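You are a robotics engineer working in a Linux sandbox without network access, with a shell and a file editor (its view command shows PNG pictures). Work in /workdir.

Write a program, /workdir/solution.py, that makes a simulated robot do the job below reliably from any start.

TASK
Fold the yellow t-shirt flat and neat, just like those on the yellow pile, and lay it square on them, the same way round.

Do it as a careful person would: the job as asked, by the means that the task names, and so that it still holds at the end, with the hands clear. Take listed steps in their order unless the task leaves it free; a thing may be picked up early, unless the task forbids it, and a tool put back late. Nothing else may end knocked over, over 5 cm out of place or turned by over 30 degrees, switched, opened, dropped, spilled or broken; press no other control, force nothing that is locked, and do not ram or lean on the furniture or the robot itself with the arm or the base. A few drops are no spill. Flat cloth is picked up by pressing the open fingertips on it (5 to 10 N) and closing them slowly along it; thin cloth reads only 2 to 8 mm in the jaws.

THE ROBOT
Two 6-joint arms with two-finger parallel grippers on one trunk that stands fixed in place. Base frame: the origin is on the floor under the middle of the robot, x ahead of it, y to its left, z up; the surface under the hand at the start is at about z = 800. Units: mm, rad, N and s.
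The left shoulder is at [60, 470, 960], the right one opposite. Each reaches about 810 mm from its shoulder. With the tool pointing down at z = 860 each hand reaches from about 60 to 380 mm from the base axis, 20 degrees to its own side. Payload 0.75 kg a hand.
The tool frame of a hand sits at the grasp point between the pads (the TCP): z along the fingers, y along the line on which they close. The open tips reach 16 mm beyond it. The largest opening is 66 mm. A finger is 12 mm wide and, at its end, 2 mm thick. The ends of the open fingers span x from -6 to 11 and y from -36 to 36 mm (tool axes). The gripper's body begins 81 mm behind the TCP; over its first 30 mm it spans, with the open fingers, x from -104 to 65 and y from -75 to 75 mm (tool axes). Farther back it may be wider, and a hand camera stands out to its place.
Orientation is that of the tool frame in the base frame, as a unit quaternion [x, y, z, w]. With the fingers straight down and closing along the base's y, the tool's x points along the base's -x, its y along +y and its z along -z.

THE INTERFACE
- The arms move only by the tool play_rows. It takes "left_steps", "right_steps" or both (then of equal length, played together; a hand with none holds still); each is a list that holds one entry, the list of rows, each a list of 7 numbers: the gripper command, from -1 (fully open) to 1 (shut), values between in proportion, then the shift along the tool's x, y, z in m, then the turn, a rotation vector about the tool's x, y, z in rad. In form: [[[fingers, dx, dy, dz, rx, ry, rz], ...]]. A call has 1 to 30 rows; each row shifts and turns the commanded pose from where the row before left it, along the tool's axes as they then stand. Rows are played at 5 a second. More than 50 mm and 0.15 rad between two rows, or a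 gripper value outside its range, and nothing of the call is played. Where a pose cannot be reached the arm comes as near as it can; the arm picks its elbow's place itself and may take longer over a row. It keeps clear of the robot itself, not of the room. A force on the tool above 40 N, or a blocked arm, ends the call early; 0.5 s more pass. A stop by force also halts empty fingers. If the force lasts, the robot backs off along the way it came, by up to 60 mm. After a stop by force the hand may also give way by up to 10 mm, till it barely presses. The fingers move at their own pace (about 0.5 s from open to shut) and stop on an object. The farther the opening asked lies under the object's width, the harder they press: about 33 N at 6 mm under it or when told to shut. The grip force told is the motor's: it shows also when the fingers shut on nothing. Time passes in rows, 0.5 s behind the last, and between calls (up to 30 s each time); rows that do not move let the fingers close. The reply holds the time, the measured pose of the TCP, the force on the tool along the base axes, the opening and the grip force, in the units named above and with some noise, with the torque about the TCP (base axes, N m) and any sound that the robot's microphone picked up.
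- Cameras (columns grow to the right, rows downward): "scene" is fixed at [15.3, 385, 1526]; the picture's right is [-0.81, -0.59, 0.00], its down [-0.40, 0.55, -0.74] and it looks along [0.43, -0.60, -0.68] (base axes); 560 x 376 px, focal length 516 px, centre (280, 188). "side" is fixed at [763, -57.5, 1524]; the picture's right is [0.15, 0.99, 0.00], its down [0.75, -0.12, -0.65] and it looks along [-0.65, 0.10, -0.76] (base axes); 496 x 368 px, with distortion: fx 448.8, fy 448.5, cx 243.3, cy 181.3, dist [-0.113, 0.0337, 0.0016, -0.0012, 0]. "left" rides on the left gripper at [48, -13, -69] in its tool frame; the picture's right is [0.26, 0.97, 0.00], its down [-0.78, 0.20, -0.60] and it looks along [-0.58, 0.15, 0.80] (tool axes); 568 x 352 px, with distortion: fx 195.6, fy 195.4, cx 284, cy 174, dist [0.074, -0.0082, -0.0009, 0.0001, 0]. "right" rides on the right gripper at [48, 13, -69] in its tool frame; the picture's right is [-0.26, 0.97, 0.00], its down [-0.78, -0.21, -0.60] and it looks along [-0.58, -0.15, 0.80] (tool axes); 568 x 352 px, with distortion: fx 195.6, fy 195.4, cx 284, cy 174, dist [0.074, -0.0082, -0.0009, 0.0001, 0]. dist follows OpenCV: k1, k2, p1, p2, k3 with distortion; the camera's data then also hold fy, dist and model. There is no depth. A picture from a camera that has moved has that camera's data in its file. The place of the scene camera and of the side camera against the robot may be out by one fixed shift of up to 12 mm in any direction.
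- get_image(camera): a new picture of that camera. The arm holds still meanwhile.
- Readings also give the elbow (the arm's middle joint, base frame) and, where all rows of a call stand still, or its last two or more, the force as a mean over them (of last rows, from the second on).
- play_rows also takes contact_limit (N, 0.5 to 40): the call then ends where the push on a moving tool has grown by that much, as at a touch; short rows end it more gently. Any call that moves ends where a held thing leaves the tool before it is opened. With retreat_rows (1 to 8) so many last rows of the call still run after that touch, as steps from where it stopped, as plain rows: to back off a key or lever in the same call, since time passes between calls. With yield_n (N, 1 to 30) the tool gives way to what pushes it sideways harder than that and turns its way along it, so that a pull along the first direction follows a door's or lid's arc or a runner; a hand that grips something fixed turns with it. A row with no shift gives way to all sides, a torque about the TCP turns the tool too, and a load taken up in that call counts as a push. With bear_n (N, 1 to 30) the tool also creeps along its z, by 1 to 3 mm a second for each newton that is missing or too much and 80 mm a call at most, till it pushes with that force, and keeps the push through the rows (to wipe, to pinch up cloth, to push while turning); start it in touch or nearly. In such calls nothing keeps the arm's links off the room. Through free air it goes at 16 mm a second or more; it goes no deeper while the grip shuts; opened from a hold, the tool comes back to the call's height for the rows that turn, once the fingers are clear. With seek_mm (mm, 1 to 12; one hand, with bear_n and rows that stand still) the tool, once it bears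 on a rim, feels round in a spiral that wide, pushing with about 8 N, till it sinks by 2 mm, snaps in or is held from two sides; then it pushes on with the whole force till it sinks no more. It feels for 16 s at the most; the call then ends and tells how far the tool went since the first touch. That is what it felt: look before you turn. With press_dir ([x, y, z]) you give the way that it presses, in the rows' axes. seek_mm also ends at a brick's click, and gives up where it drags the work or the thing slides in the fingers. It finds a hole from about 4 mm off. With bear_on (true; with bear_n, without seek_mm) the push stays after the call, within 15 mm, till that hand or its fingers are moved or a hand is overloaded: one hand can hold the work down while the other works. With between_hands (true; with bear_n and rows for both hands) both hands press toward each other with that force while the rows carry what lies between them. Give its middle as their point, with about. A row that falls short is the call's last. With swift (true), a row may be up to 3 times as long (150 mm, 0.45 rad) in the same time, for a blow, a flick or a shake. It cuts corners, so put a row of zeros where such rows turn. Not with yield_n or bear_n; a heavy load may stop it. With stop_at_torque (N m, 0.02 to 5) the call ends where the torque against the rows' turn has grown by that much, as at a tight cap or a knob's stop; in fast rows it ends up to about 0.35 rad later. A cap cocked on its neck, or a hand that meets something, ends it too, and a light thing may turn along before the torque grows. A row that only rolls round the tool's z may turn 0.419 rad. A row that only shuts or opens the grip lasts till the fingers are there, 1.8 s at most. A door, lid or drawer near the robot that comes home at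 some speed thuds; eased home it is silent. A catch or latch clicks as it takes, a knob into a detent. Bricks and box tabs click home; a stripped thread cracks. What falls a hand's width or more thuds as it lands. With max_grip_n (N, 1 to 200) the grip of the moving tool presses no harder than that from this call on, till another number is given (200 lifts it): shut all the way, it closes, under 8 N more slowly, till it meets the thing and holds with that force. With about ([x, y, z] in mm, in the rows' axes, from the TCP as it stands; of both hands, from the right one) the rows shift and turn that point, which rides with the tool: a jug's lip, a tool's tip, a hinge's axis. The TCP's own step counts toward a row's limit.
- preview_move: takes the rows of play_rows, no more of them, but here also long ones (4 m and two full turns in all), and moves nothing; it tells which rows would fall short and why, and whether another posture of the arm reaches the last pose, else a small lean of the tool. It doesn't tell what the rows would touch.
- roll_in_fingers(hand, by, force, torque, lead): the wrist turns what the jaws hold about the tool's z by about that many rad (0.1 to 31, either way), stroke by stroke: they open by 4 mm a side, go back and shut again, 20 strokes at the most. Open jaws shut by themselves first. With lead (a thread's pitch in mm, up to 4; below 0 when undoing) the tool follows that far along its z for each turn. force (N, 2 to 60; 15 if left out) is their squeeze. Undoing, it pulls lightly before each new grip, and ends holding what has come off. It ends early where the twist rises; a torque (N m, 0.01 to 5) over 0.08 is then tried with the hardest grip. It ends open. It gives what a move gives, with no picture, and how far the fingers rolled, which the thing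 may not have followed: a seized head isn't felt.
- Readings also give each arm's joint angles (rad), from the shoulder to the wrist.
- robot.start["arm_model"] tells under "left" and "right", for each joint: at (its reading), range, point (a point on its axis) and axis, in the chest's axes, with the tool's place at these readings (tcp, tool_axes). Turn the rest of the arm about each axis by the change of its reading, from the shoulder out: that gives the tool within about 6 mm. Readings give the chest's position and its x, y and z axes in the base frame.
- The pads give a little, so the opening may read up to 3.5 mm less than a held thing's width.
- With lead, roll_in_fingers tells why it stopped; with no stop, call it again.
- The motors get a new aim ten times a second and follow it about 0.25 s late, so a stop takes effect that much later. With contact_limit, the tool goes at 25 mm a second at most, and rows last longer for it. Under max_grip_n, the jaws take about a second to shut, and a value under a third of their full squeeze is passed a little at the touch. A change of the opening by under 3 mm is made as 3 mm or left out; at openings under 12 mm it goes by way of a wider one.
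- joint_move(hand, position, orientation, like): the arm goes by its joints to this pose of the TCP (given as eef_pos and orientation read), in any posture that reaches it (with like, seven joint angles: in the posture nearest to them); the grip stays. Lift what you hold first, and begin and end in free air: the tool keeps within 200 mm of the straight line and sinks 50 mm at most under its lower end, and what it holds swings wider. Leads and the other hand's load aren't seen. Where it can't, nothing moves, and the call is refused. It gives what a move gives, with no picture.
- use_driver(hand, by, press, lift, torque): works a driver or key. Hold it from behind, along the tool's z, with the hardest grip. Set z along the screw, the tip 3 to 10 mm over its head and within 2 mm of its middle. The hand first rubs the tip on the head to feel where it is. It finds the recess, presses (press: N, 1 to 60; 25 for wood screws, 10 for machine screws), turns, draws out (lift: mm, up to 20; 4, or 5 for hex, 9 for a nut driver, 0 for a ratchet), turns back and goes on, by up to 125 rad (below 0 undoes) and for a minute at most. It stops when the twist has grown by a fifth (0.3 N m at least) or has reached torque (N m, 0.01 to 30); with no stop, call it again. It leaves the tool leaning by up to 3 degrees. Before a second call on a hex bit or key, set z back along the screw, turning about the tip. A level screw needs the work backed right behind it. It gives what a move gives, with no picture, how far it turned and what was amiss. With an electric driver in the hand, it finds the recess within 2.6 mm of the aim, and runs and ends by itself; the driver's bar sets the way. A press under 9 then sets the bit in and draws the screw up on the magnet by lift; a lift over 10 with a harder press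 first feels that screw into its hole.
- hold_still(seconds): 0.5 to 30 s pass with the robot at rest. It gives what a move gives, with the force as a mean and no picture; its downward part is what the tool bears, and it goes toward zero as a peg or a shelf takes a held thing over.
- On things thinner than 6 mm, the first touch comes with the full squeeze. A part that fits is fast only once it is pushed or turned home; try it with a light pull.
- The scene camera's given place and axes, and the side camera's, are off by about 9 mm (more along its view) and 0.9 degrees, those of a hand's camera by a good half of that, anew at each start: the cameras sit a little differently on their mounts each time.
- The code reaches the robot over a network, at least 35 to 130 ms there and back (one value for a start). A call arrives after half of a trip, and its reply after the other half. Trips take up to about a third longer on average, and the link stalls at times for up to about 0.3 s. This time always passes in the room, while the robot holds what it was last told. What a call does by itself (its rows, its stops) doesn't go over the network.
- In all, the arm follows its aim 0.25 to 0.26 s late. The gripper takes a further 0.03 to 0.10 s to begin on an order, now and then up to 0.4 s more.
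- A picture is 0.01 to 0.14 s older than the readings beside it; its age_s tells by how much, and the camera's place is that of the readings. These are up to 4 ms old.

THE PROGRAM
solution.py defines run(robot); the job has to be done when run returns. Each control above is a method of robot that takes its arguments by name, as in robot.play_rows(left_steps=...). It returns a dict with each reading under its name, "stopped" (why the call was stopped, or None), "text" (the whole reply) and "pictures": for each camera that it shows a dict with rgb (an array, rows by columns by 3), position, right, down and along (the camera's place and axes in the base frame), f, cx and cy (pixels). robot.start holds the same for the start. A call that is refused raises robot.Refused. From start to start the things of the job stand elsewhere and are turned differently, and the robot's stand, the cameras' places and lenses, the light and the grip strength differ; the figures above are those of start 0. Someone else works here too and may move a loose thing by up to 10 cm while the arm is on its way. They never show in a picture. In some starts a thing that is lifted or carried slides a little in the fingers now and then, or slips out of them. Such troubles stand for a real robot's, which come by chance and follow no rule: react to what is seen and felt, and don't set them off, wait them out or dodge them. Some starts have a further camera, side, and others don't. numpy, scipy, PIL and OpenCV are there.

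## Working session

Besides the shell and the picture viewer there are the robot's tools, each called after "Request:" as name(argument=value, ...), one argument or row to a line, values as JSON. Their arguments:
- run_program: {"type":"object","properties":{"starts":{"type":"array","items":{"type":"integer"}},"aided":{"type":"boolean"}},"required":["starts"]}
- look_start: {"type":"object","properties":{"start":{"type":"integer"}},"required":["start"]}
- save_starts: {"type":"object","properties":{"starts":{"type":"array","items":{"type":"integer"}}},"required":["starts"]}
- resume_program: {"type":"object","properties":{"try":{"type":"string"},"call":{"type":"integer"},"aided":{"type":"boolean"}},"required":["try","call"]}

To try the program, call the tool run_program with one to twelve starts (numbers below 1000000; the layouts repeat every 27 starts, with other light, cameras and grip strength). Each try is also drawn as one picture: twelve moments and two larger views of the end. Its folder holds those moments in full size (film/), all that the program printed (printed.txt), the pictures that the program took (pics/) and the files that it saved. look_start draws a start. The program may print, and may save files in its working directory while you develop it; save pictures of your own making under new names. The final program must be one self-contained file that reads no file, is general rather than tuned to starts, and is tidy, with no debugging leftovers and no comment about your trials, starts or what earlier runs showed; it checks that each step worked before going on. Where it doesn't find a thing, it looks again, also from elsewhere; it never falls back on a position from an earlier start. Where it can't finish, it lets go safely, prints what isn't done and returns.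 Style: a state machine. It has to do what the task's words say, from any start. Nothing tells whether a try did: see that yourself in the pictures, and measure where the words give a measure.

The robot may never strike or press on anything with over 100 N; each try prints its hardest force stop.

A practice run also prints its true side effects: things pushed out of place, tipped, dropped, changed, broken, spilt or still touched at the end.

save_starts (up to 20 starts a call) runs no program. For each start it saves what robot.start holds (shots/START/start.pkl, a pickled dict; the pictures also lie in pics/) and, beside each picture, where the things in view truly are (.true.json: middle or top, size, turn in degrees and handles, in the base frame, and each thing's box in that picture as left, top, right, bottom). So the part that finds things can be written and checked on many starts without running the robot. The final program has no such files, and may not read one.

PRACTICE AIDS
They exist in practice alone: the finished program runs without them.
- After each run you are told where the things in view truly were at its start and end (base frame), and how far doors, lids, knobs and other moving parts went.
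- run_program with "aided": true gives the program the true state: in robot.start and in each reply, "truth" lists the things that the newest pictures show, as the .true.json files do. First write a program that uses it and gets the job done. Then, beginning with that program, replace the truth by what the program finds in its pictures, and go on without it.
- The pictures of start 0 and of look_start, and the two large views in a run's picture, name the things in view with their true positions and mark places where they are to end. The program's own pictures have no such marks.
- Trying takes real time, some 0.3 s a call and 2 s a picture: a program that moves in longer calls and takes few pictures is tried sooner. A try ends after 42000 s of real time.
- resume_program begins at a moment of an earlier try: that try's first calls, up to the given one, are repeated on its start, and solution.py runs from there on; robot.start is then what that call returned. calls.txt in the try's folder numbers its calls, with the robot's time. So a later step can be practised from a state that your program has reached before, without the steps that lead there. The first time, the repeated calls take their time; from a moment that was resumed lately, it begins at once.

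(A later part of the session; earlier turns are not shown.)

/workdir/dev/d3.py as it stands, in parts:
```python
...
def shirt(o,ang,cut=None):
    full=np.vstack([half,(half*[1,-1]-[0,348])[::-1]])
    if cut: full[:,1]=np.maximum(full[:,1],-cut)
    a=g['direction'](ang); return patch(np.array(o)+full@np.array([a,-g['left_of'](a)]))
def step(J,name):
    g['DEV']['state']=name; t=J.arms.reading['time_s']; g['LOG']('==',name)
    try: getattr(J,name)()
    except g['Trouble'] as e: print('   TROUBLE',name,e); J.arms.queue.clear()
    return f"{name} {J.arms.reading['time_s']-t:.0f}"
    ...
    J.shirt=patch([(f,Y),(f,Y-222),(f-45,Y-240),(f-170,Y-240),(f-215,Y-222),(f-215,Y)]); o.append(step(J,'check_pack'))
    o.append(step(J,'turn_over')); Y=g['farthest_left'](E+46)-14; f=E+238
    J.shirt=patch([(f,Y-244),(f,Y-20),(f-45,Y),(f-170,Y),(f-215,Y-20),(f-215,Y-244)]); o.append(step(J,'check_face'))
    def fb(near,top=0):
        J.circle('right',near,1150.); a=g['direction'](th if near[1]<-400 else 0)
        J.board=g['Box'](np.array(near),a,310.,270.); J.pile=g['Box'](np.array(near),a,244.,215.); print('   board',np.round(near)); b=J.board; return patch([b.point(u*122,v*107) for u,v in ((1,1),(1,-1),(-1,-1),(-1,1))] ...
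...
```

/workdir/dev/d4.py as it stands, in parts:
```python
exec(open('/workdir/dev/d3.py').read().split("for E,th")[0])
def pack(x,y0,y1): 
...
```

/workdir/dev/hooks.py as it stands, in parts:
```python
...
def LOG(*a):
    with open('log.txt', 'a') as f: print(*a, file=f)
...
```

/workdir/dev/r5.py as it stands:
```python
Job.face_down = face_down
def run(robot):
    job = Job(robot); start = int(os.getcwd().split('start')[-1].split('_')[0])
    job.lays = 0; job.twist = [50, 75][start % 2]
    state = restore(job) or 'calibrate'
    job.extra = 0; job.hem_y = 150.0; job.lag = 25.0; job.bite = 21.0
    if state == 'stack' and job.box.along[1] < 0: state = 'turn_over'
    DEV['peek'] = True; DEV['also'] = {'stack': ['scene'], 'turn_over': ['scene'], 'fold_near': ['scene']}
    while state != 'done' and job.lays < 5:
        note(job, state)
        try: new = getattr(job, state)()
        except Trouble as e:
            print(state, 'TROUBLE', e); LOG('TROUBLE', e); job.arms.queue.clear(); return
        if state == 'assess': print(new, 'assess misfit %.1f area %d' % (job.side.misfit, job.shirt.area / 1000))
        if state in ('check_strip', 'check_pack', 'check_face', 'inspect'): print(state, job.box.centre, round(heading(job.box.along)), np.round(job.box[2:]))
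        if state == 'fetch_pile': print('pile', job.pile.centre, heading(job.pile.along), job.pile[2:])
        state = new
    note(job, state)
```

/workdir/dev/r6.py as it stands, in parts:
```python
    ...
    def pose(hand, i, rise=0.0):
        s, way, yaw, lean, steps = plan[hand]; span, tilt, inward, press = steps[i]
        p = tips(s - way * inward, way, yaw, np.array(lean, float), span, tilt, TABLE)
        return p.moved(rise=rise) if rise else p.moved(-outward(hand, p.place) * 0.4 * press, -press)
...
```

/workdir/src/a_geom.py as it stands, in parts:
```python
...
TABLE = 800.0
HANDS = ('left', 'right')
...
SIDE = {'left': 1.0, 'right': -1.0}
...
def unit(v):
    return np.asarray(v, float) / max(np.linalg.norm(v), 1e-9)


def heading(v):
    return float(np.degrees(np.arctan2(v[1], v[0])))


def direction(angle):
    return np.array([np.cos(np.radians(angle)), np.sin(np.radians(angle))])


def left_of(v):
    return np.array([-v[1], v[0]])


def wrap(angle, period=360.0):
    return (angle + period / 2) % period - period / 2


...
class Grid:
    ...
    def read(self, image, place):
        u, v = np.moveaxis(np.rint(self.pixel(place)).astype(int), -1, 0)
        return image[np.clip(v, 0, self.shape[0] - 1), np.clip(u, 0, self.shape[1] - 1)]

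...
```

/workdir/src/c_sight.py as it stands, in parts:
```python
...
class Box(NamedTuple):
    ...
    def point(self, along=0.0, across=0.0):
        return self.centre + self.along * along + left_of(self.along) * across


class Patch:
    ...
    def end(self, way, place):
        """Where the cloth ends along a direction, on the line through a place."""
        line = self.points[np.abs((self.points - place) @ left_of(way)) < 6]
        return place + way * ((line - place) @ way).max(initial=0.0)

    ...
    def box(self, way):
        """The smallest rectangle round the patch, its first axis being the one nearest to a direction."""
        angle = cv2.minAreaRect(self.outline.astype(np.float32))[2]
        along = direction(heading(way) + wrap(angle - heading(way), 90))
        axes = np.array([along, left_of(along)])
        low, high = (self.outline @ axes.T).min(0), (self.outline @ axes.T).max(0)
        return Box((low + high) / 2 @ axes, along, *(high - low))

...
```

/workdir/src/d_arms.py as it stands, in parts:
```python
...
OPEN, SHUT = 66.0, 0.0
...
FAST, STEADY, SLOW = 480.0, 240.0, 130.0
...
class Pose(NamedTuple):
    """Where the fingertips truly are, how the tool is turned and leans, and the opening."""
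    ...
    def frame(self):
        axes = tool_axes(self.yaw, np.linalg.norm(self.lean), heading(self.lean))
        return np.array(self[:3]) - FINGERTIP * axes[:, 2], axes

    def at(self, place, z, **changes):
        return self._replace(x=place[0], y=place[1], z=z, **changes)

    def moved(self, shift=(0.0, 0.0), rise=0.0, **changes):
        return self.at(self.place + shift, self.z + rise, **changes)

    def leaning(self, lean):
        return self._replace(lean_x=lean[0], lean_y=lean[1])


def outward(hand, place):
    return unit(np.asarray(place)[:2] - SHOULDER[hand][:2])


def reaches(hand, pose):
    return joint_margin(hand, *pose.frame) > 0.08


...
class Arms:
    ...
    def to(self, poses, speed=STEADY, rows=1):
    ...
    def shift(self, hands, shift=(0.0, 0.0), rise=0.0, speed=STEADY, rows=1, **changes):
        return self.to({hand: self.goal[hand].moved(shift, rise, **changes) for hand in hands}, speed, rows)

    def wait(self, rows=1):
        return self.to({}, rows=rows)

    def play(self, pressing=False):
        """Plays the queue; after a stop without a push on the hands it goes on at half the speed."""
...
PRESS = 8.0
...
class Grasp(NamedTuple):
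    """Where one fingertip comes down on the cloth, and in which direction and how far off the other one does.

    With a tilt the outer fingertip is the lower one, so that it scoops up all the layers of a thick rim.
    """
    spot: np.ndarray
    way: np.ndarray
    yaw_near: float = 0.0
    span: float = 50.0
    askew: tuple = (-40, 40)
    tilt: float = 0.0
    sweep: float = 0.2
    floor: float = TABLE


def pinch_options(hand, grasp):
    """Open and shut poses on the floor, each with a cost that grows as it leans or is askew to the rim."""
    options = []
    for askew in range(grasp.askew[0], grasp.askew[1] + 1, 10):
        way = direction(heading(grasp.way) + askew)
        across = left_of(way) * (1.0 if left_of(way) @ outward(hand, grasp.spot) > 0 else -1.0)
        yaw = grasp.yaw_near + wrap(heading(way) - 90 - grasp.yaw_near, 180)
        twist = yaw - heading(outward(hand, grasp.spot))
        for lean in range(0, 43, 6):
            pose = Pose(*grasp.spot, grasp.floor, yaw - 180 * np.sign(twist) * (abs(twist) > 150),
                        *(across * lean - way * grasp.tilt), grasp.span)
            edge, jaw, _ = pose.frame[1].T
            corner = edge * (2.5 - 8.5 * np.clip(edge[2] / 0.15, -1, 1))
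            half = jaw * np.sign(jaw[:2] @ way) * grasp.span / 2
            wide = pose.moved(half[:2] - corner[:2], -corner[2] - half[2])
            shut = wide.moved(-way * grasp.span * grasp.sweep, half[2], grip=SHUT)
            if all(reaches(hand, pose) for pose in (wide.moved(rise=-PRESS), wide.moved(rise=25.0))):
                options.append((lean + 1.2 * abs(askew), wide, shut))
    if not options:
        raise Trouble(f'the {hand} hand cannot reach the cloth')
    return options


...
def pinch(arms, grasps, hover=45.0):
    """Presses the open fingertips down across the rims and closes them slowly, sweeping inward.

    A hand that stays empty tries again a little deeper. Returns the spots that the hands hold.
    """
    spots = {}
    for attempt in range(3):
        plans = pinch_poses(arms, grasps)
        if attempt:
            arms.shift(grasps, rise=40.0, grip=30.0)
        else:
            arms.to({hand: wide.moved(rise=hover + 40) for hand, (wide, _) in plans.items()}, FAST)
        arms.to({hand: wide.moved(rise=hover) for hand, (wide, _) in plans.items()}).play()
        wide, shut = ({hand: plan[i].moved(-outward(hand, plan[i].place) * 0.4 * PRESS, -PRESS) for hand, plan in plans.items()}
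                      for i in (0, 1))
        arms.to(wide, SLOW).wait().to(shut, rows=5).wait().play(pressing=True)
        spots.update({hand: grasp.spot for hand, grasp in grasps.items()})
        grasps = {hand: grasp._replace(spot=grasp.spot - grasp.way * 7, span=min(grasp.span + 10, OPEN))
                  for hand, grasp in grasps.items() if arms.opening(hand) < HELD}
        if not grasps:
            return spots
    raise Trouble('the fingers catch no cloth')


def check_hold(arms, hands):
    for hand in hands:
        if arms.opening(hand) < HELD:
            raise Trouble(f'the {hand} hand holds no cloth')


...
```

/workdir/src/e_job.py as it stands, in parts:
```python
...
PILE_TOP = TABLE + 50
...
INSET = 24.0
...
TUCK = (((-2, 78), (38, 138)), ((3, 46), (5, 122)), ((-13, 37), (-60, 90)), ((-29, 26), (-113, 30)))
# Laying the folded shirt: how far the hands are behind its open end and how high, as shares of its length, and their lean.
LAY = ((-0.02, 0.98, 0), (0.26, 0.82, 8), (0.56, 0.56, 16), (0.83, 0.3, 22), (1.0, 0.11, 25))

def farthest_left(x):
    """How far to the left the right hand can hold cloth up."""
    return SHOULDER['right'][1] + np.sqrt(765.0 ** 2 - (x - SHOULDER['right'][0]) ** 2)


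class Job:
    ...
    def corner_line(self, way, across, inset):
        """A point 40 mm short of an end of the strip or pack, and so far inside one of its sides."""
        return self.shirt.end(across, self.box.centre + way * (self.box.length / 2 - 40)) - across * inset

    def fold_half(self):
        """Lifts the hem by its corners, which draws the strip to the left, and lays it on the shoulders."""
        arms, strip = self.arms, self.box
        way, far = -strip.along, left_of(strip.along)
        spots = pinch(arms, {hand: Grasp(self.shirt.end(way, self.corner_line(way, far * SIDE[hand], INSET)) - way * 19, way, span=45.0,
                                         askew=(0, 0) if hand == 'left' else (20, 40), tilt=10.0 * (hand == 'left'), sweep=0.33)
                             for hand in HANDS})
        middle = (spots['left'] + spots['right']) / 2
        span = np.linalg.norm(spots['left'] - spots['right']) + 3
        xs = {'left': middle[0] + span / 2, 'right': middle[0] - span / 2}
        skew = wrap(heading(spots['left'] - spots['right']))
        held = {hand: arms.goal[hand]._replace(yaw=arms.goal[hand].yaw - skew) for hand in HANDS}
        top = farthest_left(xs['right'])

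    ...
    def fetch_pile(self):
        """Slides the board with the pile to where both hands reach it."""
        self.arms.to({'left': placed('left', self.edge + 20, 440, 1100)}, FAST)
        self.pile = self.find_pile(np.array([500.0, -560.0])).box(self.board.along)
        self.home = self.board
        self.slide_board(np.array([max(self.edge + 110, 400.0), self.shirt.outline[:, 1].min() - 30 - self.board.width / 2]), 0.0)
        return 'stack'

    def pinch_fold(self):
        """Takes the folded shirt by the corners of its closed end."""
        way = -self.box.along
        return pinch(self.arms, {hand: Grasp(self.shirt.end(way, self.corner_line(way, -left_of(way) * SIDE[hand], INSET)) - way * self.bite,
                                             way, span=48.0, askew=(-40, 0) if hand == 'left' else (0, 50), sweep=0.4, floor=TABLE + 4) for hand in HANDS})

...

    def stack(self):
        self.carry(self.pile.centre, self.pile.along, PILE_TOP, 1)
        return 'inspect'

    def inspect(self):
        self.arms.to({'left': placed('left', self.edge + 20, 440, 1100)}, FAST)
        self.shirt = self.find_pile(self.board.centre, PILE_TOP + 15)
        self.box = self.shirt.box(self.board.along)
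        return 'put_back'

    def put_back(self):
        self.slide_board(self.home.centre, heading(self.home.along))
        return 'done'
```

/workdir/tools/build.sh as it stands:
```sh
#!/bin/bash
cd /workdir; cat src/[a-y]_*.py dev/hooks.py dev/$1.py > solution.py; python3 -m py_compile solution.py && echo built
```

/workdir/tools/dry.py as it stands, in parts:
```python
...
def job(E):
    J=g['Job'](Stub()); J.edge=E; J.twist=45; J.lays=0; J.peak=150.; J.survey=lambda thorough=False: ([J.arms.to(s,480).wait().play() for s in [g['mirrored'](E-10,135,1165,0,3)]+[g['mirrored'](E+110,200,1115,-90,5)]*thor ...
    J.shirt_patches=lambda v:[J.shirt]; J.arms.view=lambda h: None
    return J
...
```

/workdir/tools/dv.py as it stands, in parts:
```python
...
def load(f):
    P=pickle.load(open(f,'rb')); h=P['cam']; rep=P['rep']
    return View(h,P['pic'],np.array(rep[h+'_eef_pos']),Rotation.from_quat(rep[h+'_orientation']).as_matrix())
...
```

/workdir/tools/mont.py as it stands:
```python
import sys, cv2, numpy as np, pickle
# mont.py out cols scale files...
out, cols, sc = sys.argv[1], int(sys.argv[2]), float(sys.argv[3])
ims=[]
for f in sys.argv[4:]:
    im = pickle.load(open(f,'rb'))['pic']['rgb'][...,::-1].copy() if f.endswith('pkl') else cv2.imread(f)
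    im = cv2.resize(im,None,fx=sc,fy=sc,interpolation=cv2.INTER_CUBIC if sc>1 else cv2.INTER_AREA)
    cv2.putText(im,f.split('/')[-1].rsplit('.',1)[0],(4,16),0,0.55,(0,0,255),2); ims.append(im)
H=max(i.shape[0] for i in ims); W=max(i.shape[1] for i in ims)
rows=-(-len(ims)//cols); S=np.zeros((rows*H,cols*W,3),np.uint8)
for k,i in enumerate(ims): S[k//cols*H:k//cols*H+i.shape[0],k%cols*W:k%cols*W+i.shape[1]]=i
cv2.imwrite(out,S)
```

View /workdir/view/b.png

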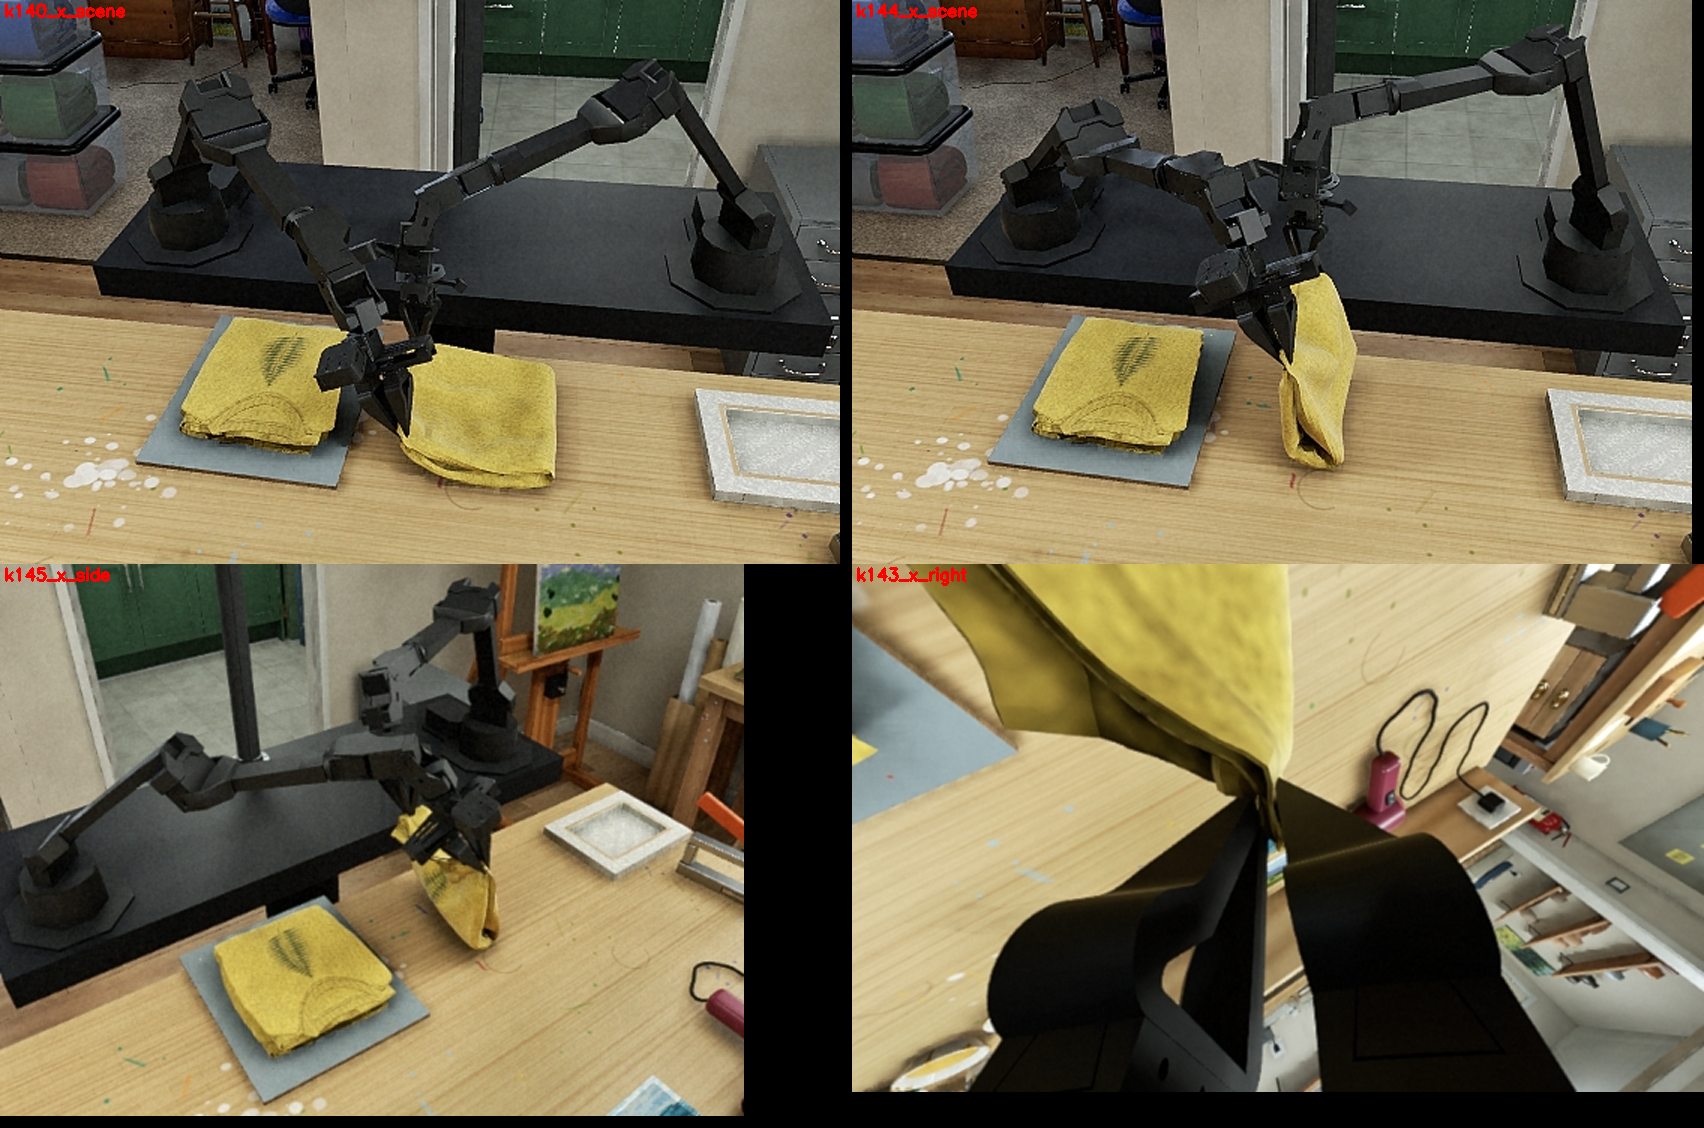

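```bash
cd /workdir; export OMP_NUM_THREADS=1
python3 - <<'E'
s=open('src/d_arms.py').read()
s=s.replace("""    With a tilt the outer fingertip is the lower one, so that it scoops up all the layers of a thick rim.
""","""    A thick rim curls up as the inner fingertip presses; with a tilt, the outer one is low enough to get under it.
""")
old=s[s.index("def pinch_options(hand, grasp):"):s.index("    if not options:")]
new='''def straddling(pose, way):
    """The pose shifted so that the inner fingertip is at its place and the outer one at its height."""
    edge, jaw, _ = pose.frame[1].T
    corner = edge * (2.5 - 8.5 * np.clip(edge[2] / 0.15, -1, 1))
    half = jaw * np.sign(jaw[:2] @ way) * pose.grip / 2
    return pose.moved(half[:2] - corner[:2], -corner[2] - half[2])


def pinch_options(hand, grasp):
    """Open and shut poses on the bench, each with a cost that grows as it leans or is askew to the rim."""
    options = []
    for askew in range(grasp.askew[0], grasp.askew[1] + 1, 10):
        way = direction(heading(grasp.way) + askew)
        across = left_of(way) * (1.0 if left_of(way) @ outward(hand, grasp.spot) > 0 else -1.0)
        yaw = grasp.yaw_near + wrap(heading(way) - 90 - grasp.yaw_near, 180)
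        twist = yaw - heading(outward(hand, grasp.spot))
        yaw -= 180 * np.sign(twist) * (abs(twist) > 150)
        for lean in range(0, 43, 6):
            wide = straddling(Pose(*grasp.spot, TABLE, yaw, *(across * lean - way * grasp.tilt), grasp.span), way)
            shut = straddling(Pose(*(grasp.spot + way * grasp.meet), TABLE, yaw, *(across * lean - way * 2 * grasp.tilt), SHUT), way)
            if all(reaches(hand, pose) for pose in (wide.moved(rise=-PRESS), wide.moved(rise=25.0), shut)):
                options.append((lean + 1.2 * abs(askew), wide, shut))
'''
s=s.replace(old,new).replace("    sweep: float = 0.2\n    floor: float = TABLE\n","    meet: float = 15.0\n")
s=s.replace(".to(shut, rows=5).wait()",".to(shut, rows=5 + 3 * any(grasp.tilt for grasp in grasps.values())).wait()")
open('src/d_arms.py','w').write(s)
s=open('src/e_job.py').read()
s=s.replace("tilt=10.0 * (hand == 'left'), sweep=0.33)","tilt=6.0 * (hand == 'left'), meet=6.0)")
old=s[s.index("    def pinch_fold(self):"):s.index("    def inspect(self):")]
new='''    def stack(self):
        """Lifts the folded shirt by the corners of its open end and lays it on the pile, face up."""
        arms, pack, pile = self.arms, self.box, self.pile
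        far = left_of(pack.along)
        ends = {hand: self.shirt.end(pack.along, self.corner_line(pack.along, -far * SIDE[hand], INSET)) for hand in HANDS}
        near = self.shirt.end(-far, ends['left'] - pack.along * 38)
        spots = pinch(arms, {'left': Grasp(near + far * 27, -far, -90, 46.0, (0, 0), 10.0, -7.0),
                             'right': Grasp(ends['right'] - pack.along * 31, pack.along, 0, 46.0, (0, 20), 10.0, -7.0)})
        spots = {'left': spots['left'] + far * 5, 'right': spots['right'] - pack.along * 5}
        LOG('   spots', spots)
        middle, line = (spots['left'] + spots['right']) / 2, spots['left'] - spots['right']
        hang = pack.length / 2 + (middle - pack.centre) @ pack.along
        fold = pile.point(-pack.length / 2, -(middle - pack.centre) @ far)
        twist = wrap(heading(left_of(pile.along)) - heading(line))
        held = dict(arms.goal)

        def hold(place, z, turned, flipped):
            across = direction(heading(line) + twist * turned)
            half = across * (np.linalg.norm(line) / 2 + 2)
            left = held['left'].at(place + half, z, yaw=held['left'].yaw + twist * turned + 180 * flipped)
            right = held['right'].at(place - half, z + 24 * max(flipped - 0.5, 0), yaw=held['right'].yaw + twist * turned)
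            return {'left': left.leaning(-across * min(30 + 80 * flipped, 62)),
                    'right': right.leaning(left_of(across) * 50 * (flipped - 0.45))}

        arms.shift(HANDS, rise=45.0)
        arms.to(hold(middle - pack.along * 45, TABLE + 170, 0.1, 0.3)).to(hold(middle - pack.along * 45, PILE_TOP + hang + 50, 0.3, 0.5))
        arms.to(hold(fold - pile.along * 8, PILE_TOP + hang + 35, 1.0, 0.5), STEADY - 60).wait(2).play()
        check_hold(arms, HANDS)
        for ahead, height, flipped in LAY:
            arms.to(hold(fold + pile.along * ahead * hang, PILE_TOP + height * hang, 1.0, flipped), SLOW + 20)
        arms.wait().play()
        check_hold(arms, HANDS)
        away = {'left': unit(left_of(pile.along) + 0.25 * pile.along), 'right': pile.along}
        arms.to({'left': arms.goal['left']._replace(grip=24.0), 'right': arms.goal['right'].moved(pile.along * 12, grip=30.0)}).wait()
        arms.to({'left': arms.goal['left'].moved(away['left'] * 50, 8.0), 'right': arms.goal['right'].moved(pile.along * 22, 28.0)}, SLOW)
        arms.to({'left': arms.goal['left'].moved(away['left'] * 40, 70.0), 'right': arms.goal['right'].moved(rise=70.0).leaning((0, 0))}).play()
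        return 'inspect'

'''
s=s.replace(old,new)
old=s[s.index("# Laying the folded shirt"):s.index("\n\ndef farthest_left")]
s=s.replace(old,'''# Laying the folded shirt: the hands' distance from its fold and their height, as shares of its length, and how far it is over.
LAY = ((0.02, 0.97, 0.5), (0.28, 0.8, 0.6), (0.58, 0.55, 0.72), (0.84, 0.3, 0.85), (1.0, 0.13, 0.95))
''')
s=s.replace("self.shirt.outline[:, 1].min() - 30 - self.board.width / 2","self.shirt.outline[:, 1].min() - 48 - self.board.width / 2")
open('src/e_job.py','w').write(s)
s=open('dev/r5.py').read()
s=s.replace("\n    if state == 'stack' and job.box.along[1] < 0: state = 'turn_over'","\n    if state == 'turn_over': state = 'stack'")
s=s.replace("        state = new\n","        if state == 'inspect': return\n        state = new\n").replace("'stack': ['scene']","'stack': ['scene', 'left', 'right']")
open('dev/r5.py','w').write(s)
s=open('dev/d3.py').read()
s=s[:s.index("    o.append(step(J,'turn_over'))")]+s[s.index("    def fb(near"):]
open('dev/d3.py','w').write(s)
E
tools/build.sh r5; python3 tools/dry.py dev/d3.py; grep -A18 -E "== (stack)" /tmp/dry/log.txt | grep -v "^  #" | cut -c1-50 | head -44
```

```text
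built
270
   board [ 500. -560.]
   board [ 400. -235.]
   board [ 400. -235.]
   board [ 500. -560.]
['assess 1', 'lay_flat 15', 'assess 2', 'fold_near 11', 'check_strip 4', 'fold_half 14', 'check_pack 4', 'fetch_pile 22', 'stack 19', 'inspect 8', 'put_back 13'] 113.8
320
   board [ 500. -560.]
   board [ 430. -241.]
   TROUBLE stack the left hand cannot reach [ 507. -164.  876.]
   board [ 430. -241.]
   board [ 500. -560.]
['assess 1', 'lay_flat 15', 'assess 2', 'fold_near 11', 'check_strip 4', 'fold_half 14', 'check_pack 4', 'fetch_pile 23', 'stack 12', 'inspect 8', 'put_back 13'] 108.2
370
   TROUBLE lay_flat the right hand cannot reach [ 818. -148.  945.]
   !! margin right [ 585. -198. 1204.] -1.0 assess
   board [ 500. -560.]
   board [ 480. -263.]
   TROUBLE stack the left hand cannot reach [ 525. -186.  909.]
   board [ 480. -263.]
   board [ 500. -560.]
['assess 1', 'lay_flat 8', 'assess 2', 'fold_near 11', 'check_strip 4', 'fold_half 14', 'check_pack 4', 'fetch_pile 21', 'stack 12', 'inspect 8', 'put_back 13'] 98.0
== stack
      l [328, -11, 849, -90, 10, 0] err=[-1.  -0.4
      r [525, -36, 850, 0, 7, 11] err=[-0.   1.4 -
      l [356, -8, 792, -90, 20, 0] err=[-1.4 -0.1 
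      r [522, -8, 793, 0, 6, 20] err=[-0.7  0.7 -2
   spots {'left': array([356.,  -8.]), 'right': ar
      l [272, -157, 1081, -90, 0, -62] err=[ 1.9 -
      r [272, -321, 1081, -90, -2, 0] err=[-1.7 -1
      l [272, -157, 1081, -90, 0, -62] err=[ 1.9 -
      r [272, -321, 1081, -90, -2, 0] err=[-1.7 -1
      l [476, -157, 875, -9, 7, -72] err=[ 2.9  1.
      r [476, -321, 886, -90, -25, 0] err=[ 2.  -0
      l [498, -70, 953, -9, 7, -72] err=[ 0.3  1.6
--
== stack
      l [344, -17, 849, -90, 10, 0] err=[-1.  -0.5
      r [541, -44, 851, 0, 12, 10] err=[ 2.8  4.  
      l [372, -14, 792, -90, 20, 0] err=[-1.4 -0.3
      r [538, -17, 794, 0, 12, 20] err=[-0.8  0.6 
   spots {'left': array([372., -14.]), 'right': ar
      l [302, -164, 1082, -89, 0, -62] err=[ 1.9 -
      r [302, -326, 1082, -89, -2, 0] err=[-2.1 -1
      l [302, -164, 1082, -89, 0, -62] err=[ 1.9 -
      r [302, -326, 1082, -89, -2, 0] err=[-2.1 -1
== inspect
      l [340, 440, 1100, 0, 0, 0] err=[-0.7  0.6  
      r [320, -241, 1150, 0, 0, 0] err=[-2.7 -1.6 
--
== stack
      l [394, -39, 849, -90, 10, 0] err=[-0.6 -0.9
      r [591, -66, 852, 0, 18, 10] err=[0.9 2.2 0.
      l [422, -36, 792, -90, 20, 0] err=[-1.  -0.7
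      r [588, -39, 795, 0, 18, 20] err=[-0.7  0.7 
   spots {'left': array([422., -36.]), 'right': ar
      l [352, -186, 1082, -89, 0, -62] err=[ 1.4 -
      r [352, -348, 1082, -89, -2, 0] err=[-2.7 -1
      l [352, -186, 1082, -89, 0, -62] err=[ 1.4 -
      r [352, -348, 1082, -89, -2, 0] err=[-2.7 -1
== inspect
      l [390, 440, 1100, 0, 0, 0] err=[-1.4  0.7  
      r [370, -263, 1150, 0, 0, 0] err=[-3.4 -1.5 
```

Request:
resume_program(
  try="runs/016_start9",
  call=122,
  aided=true,
)

```text
start 9: the program ran to its end; ended at 191 s after 20 calls; force stops 0; side effects: shirt board was pushed out of place; picture: runs/020_start9/film.png
truly, at the start (base frame, mm): yellow t-shirt middle [521.0, -68.0, 832.0], its own corners (two of the hem, then the upper outer ends) [[493.0, -14.0, 801.0], [546.0, -58.0, 801.0], [525.0, -174.0, 804.0], [489.0, -100.0, 801.0]], the middle of its top edge [490.0, -87.0, 859.0], 18% lying open
truly, at the end (base frame, mm): yellow t-shirt middle [382.0, -209.0, 865.0], its own corners (two of the hem, then the upper outer ends) [[481.0, -182.0, 863.0], [510.0, -274.0, 872.0], [385.0, -192.0, 863.0], [376.0, -249.0, 856.0]], the middle of its top edge [489.0, -207.0, 860.0], 27% lying open; folded yellow t-shirt middle [406.0, -209.0, 840.0], turned -89.0 degrees; unstapled canvas middle [420.0, 500.0, 810.0], turned 90.0 degrees; folded yellow t-shirt middle [403.0, -217.0, 819.0], turned -91.0 degrees; shirt board middle [403.0, -218.0, 804.0], turned -91.0 degrees; staple gun lever middle [625.0, 527.0, 937.0], turned to -0.0 degrees (shut 0.0, open 22.0)
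truly, parts that move: staple gun lever turns from 0 (shut) to 22 (open) degrees: -0 at the start, -0 to -0 on the way, -0 at the end; hair dryer switch turns from -12 (shut) to 12 (open) degrees: -12 at the start, -12 to -12 on the way, -12 at the end
restored /workdir/runs/018_start9/s122_turn_over.pk 0.0
inspect [ 392. -209.] 0 [232. 220.]
```

```bash
cd /workdir; export OMP_NUM_THREADS=1; R=runs/020_start9; grep -v "^      . \[[0-9]*, -\?[0-9]*, 1[01][0-9][0-9].*open=6[56]" $R/log.txt | cut -c1-130 | head -40; ls $R/k* $R/film;  python3 tools/mont.py view/b.png 3 1.1 $R/k*side.png $R/k*scene.png $R/v*inspect*.pkl
```

```text
restored /workdir/runs/018_start9/s122_turn_over.pk 0.0
== stack call 122 t 161.2
   truth [[378, -21, 804], [492, -44, 809], [396, 58, 807], [475, 52, 814]] neck [400.0, -41.0, 802.0] open 0.28
  #123 rows=7 t=163.5 dt=2.3 wall=5
      l [312, -14, 849, -92, 10, 0] err=[-1.9  2.3 -3. ] F=[-1.3  3.1  0.3] open=45.8
      r [514, -32, 850, -2, 6, 10] err=[-1.9 -1.3 -1.5] F=[-5.2 -4.8 -0.2] open=46.0   
  #124 rows=13 t=166.7 dt=3.2 wall=63
      l [340, -12, 792, -92, 20, -1] err=[-2.2 -9.9 14.9] F=[-2.4 -0.4  9.7] open=6.5
      r [512, -5, 793, -2, 7, 20] err=[ 7.2  4.3 13.9] F=[ 2.6 -0.3 14.1] open=7.8   
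   spots {'left': array([340.1, -12.1]), 'right': array([506.3,  -4.2])}
  #125 rows=28 t=173.0 dt=6.3 wall=195
      l [268, -131, 1086, -94, 0, -62] err=[-3.7 -1.   1.4] F=[-3.2  3.6 -0.6] open=5.7
      r [268, -301, 1086, -94, -2, 0] err=[0.1 2.7 0.5] F=[2.4 3.1 0.8] open=5.2   
  #130 rows=1 t=174.3 dt=1.3 wall=233
      l [268, -131, 1086, -94, 0, -62] err=[-3.5 -1.2  1.8] F=[-3.   3.5 -1.4] open=5.7
      r [268, -301, 1086, -94, -2, 0] err=[-0.   2.5  0.5] F=[1.9 2.4 0.1] open=5.2   
  #131 rows=21 t=179.2 dt=4.9 wall=363
      l [477, -131, 876, -13, 0, -62] err=[-2.4 -3.9  4.5] F=[-6.2  4.5  1.4] open=5.7
      r [477, -301, 887, -94, -25, 0] err=[ 1.1  2.2 -0.2] F=[-5.2 -1.  -0.5] open=5.2   
  #136 rows=8 t=181.9 dt=2.7 wall=412
      l [499, -43, 954, -13, 0, -62] err=[-0.3 -3.4  0.8] F=[ 4.8 -4.3 -1. ] open=23.7
      r [511, -301, 985, -94, 0, 0] err=[ 2.2  1.4 -1.6] F=[4.4 2.3 1.4] open=30.2   
== inspect call 136 t 181.9
   truth [[481, -182, 863], [510, -274, 872], [385, -192, 863], [376, -249, 856]] neck [489.0, -207.0, 860.0] open 0.27
  #137 rows=13 t=185.1 dt=3.2 wall=418
  #139 rows=7 t=187.3 dt=2.2 wall=423
  #141 rows=12 t=190.4 dt=3.1 wall=429
   board [ 400. -217.] -1.5000000000000002 0.7173964977264404 [403.0, -218.0, 804.0] -91.0
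runs/020_start9/k126_stack_side.png
runs/020_start9/k127_stack_scene.png
runs/020_start9/k128_stack_left.png
runs/020_start9/k129_stack_right.png
runs/020_start9/k132_stack_side.png
runs/020_start9/k133_stack_scene.png
runs/020_start9/k134_stack_left.png
runs/020_start9/k135_stack_right.png

runs/020_start9/film:
00_161s.png
01_161s.png
02_173s.png
03_173s.png
04_173s.png
05_173s.png
06_179s.png
07_179s.png
08_190s.png
09_190s.png
10_191s.png
11_191s.png
```

View /workdir/view/b.png

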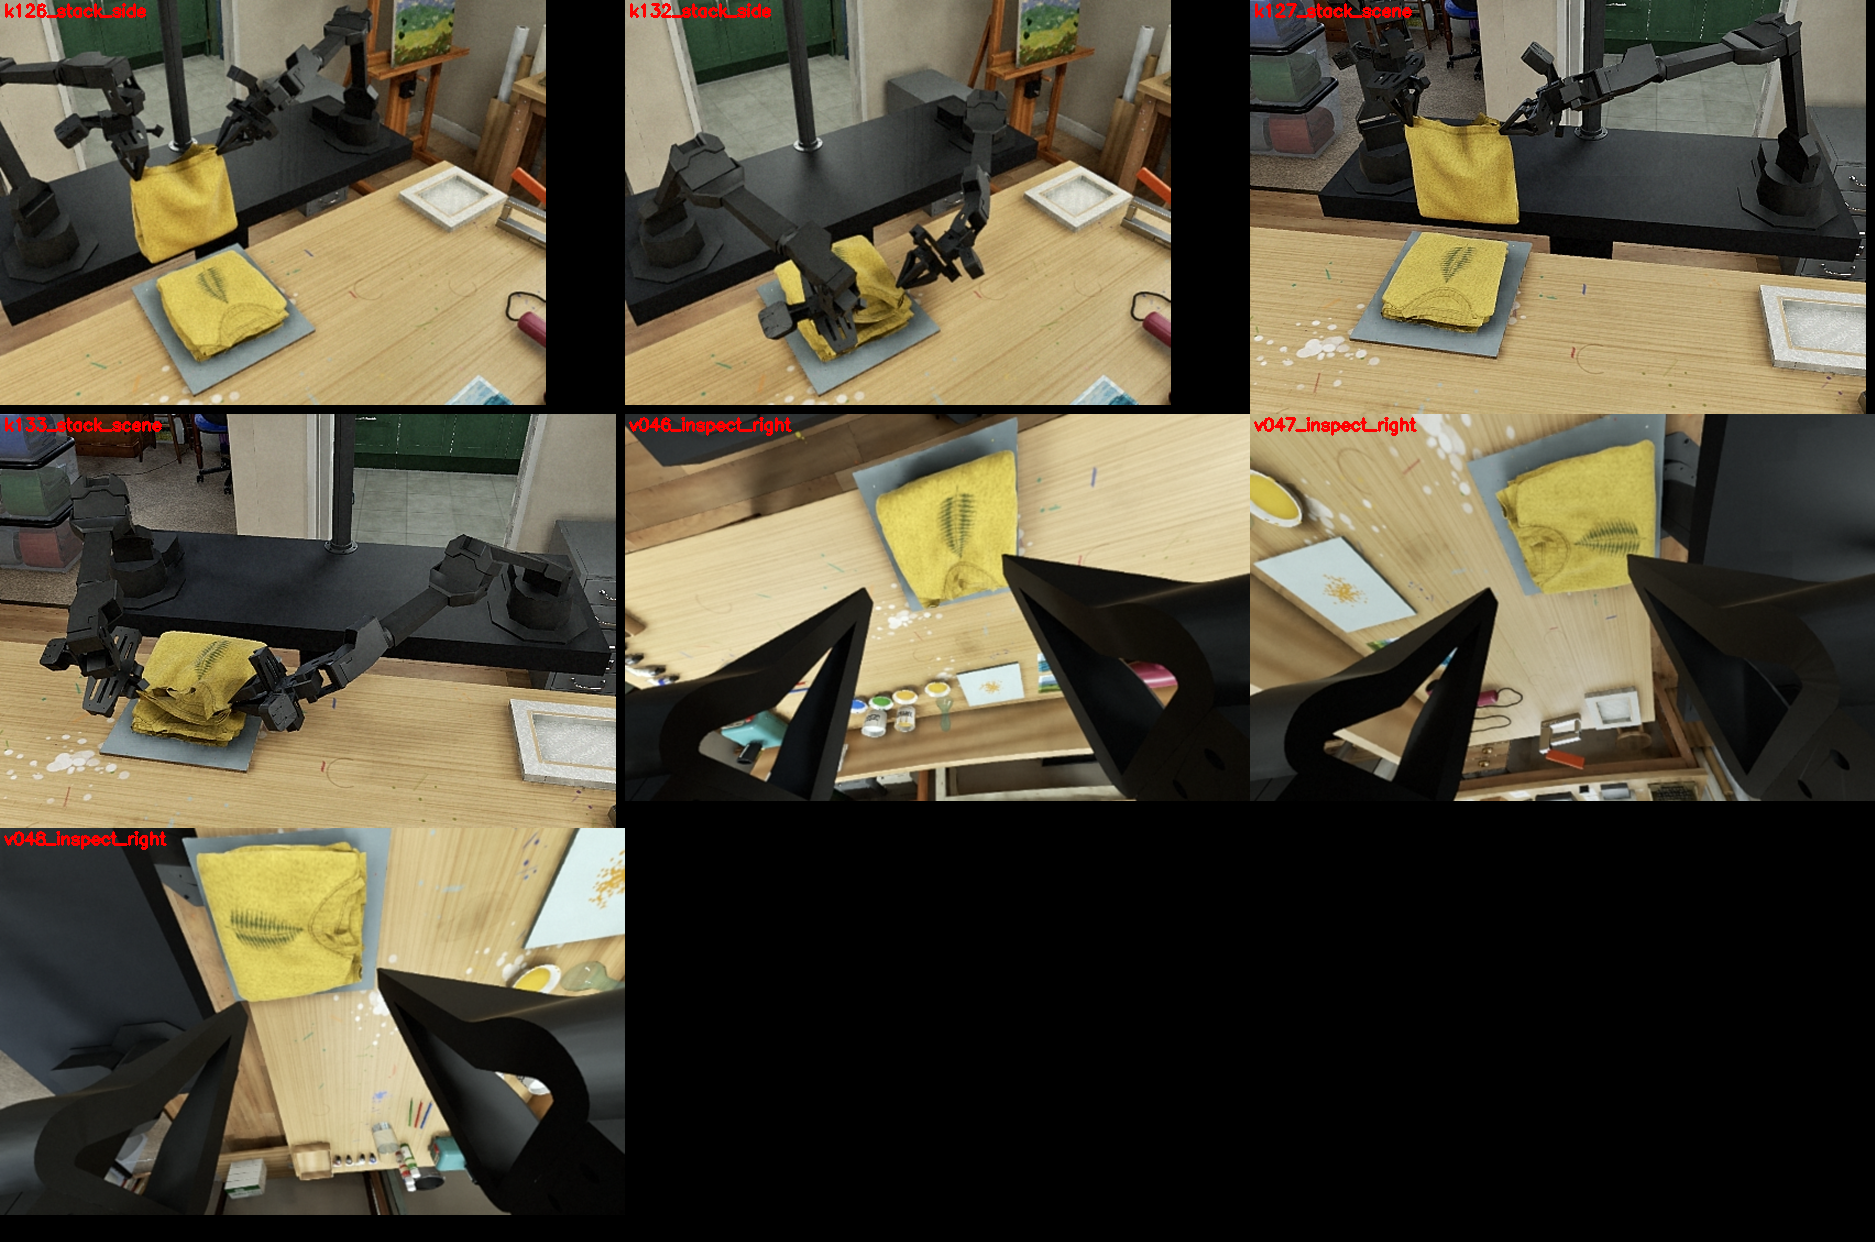

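View /workdir/runs/020_start9/film.png

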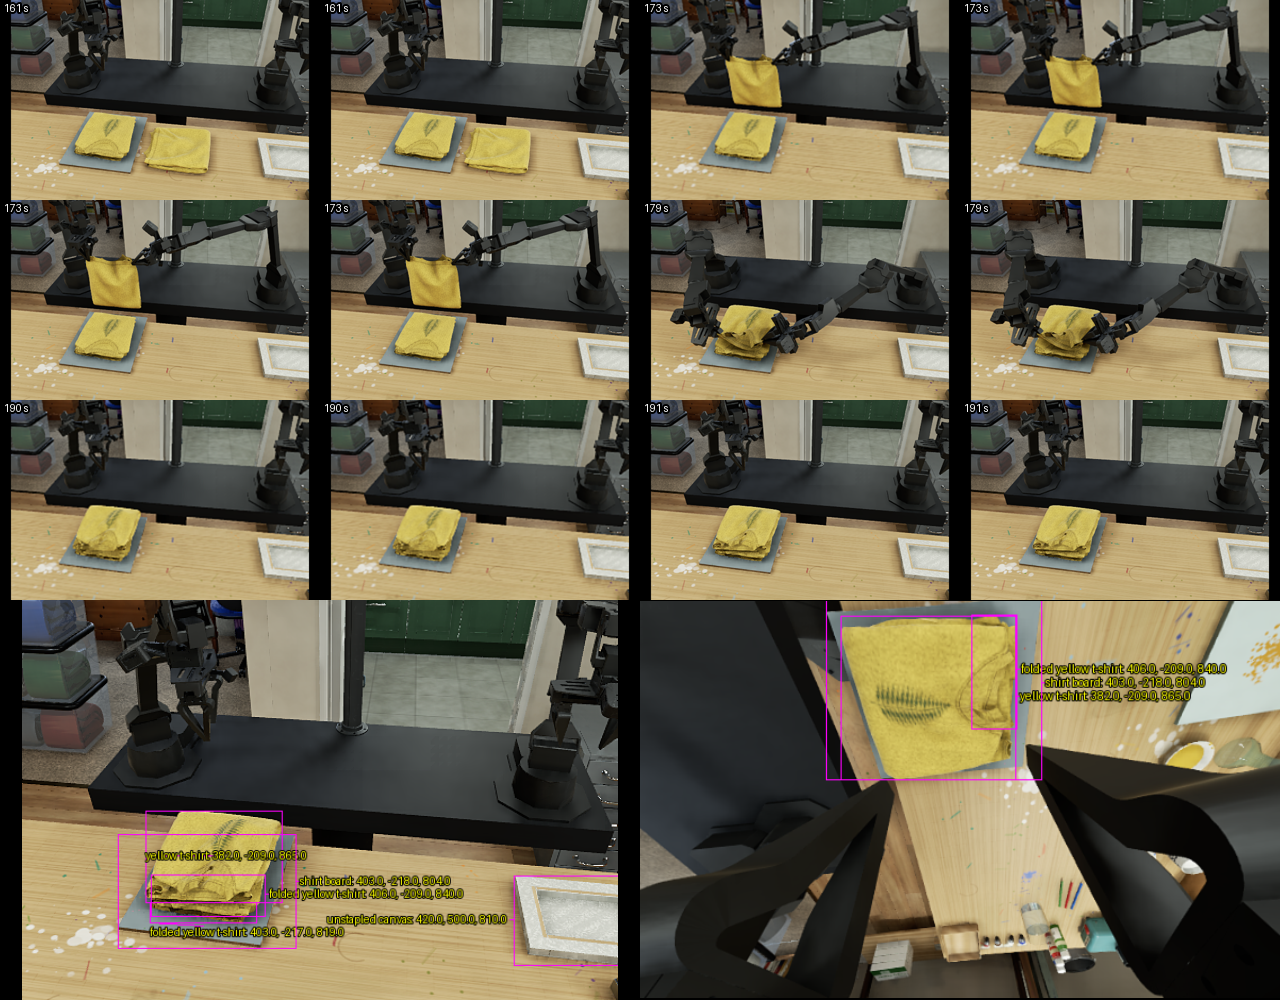

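```bash
cd /workdir; export OMP_NUM_THREADS=1; R=runs/020_start9; python3 - <<'E'
import cv2,pickle,glob,numpy as np
R='runs/020_start9'
def P(f): return pickle.load(open(f,'rb'))['pic']['rgb'][...,::-1]
F=sorted(glob.glob(R+'/v*inspect*.pkl'))
a=[P(F[0])[10:210,190:390],P(F[1])[0:200,190:390],P(F[2])[0:200,160:360],cv2.imread(R+'/k133_stack_scene.png')[170:330,90:250],cv2.imread(R+'/k127_stack_scene.png')[60:220,120:280],cv2.imread(R+'/film/11_191s.png')]
print(a[-1].shape); h,w=a[-1].shape[:2]; a[-1]=a[-1][int(h*.47):int(h*.9),int(w*.14):int(w*.14)+int(h*.43)]
a=[cv2.resize(i,(560,560),interpolation=cv2.INTER_CUBIC) for i in a]
cv2.imwrite('view/a.png',np.vstack([np.hstack(a[:3]),np.hstack(a[3:])]))
r=pickle.load(open(F[2],'rb'))['rep']
for t in r['truth']:
    if 'shirt' in t['name']: print(t)
E
```

```text
(400, 640, 3)
{'name': 'yellow t-shirt', 'centre': [382.0, -209.0, 865.0], 'corners': [[285.0, -103.0, 860.0], [289.0, -311.0, 871.0], [517.0, -307.0, 853.0], [502.0, -118.0, 864.0]], 'top_z': 891.0, 'own_corners': [[481.0, -182.0, 863.0], [510.0, -274.0, 872.0], [385.0, -192.0, 863.0], [376.0, -249.0, 856.0]], 'lies_open': 0.27, 'neck': [489.0, -207.0, 860.0]}
{'name': 'folded yellow t-shirt', 'centre': [406.0, -209.0, 840.0], 'size': [215.0, 244.0, 21.0], 'yaw': -89.0, 'tilt': 0, 'foot_top_z': [830.0, 850.0]}
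{'name': 'folded yellow t-shirt', 'centre': [403.0, -217.0, 819.0], 'size': [215.0, 244.0, 21.0], 'yaw': -91.0, 'tilt': 0, 'foot_top_z': [807.0, 831.0]}
{'name': 'shirt board', 'centre': [403.0, -218.0, 804.0], 'size': [270.0, 310.0, 9.0], 'yaw': -91.0, 'tilt': 0, 'foot_top_z': [800.0, 809.0]}
```

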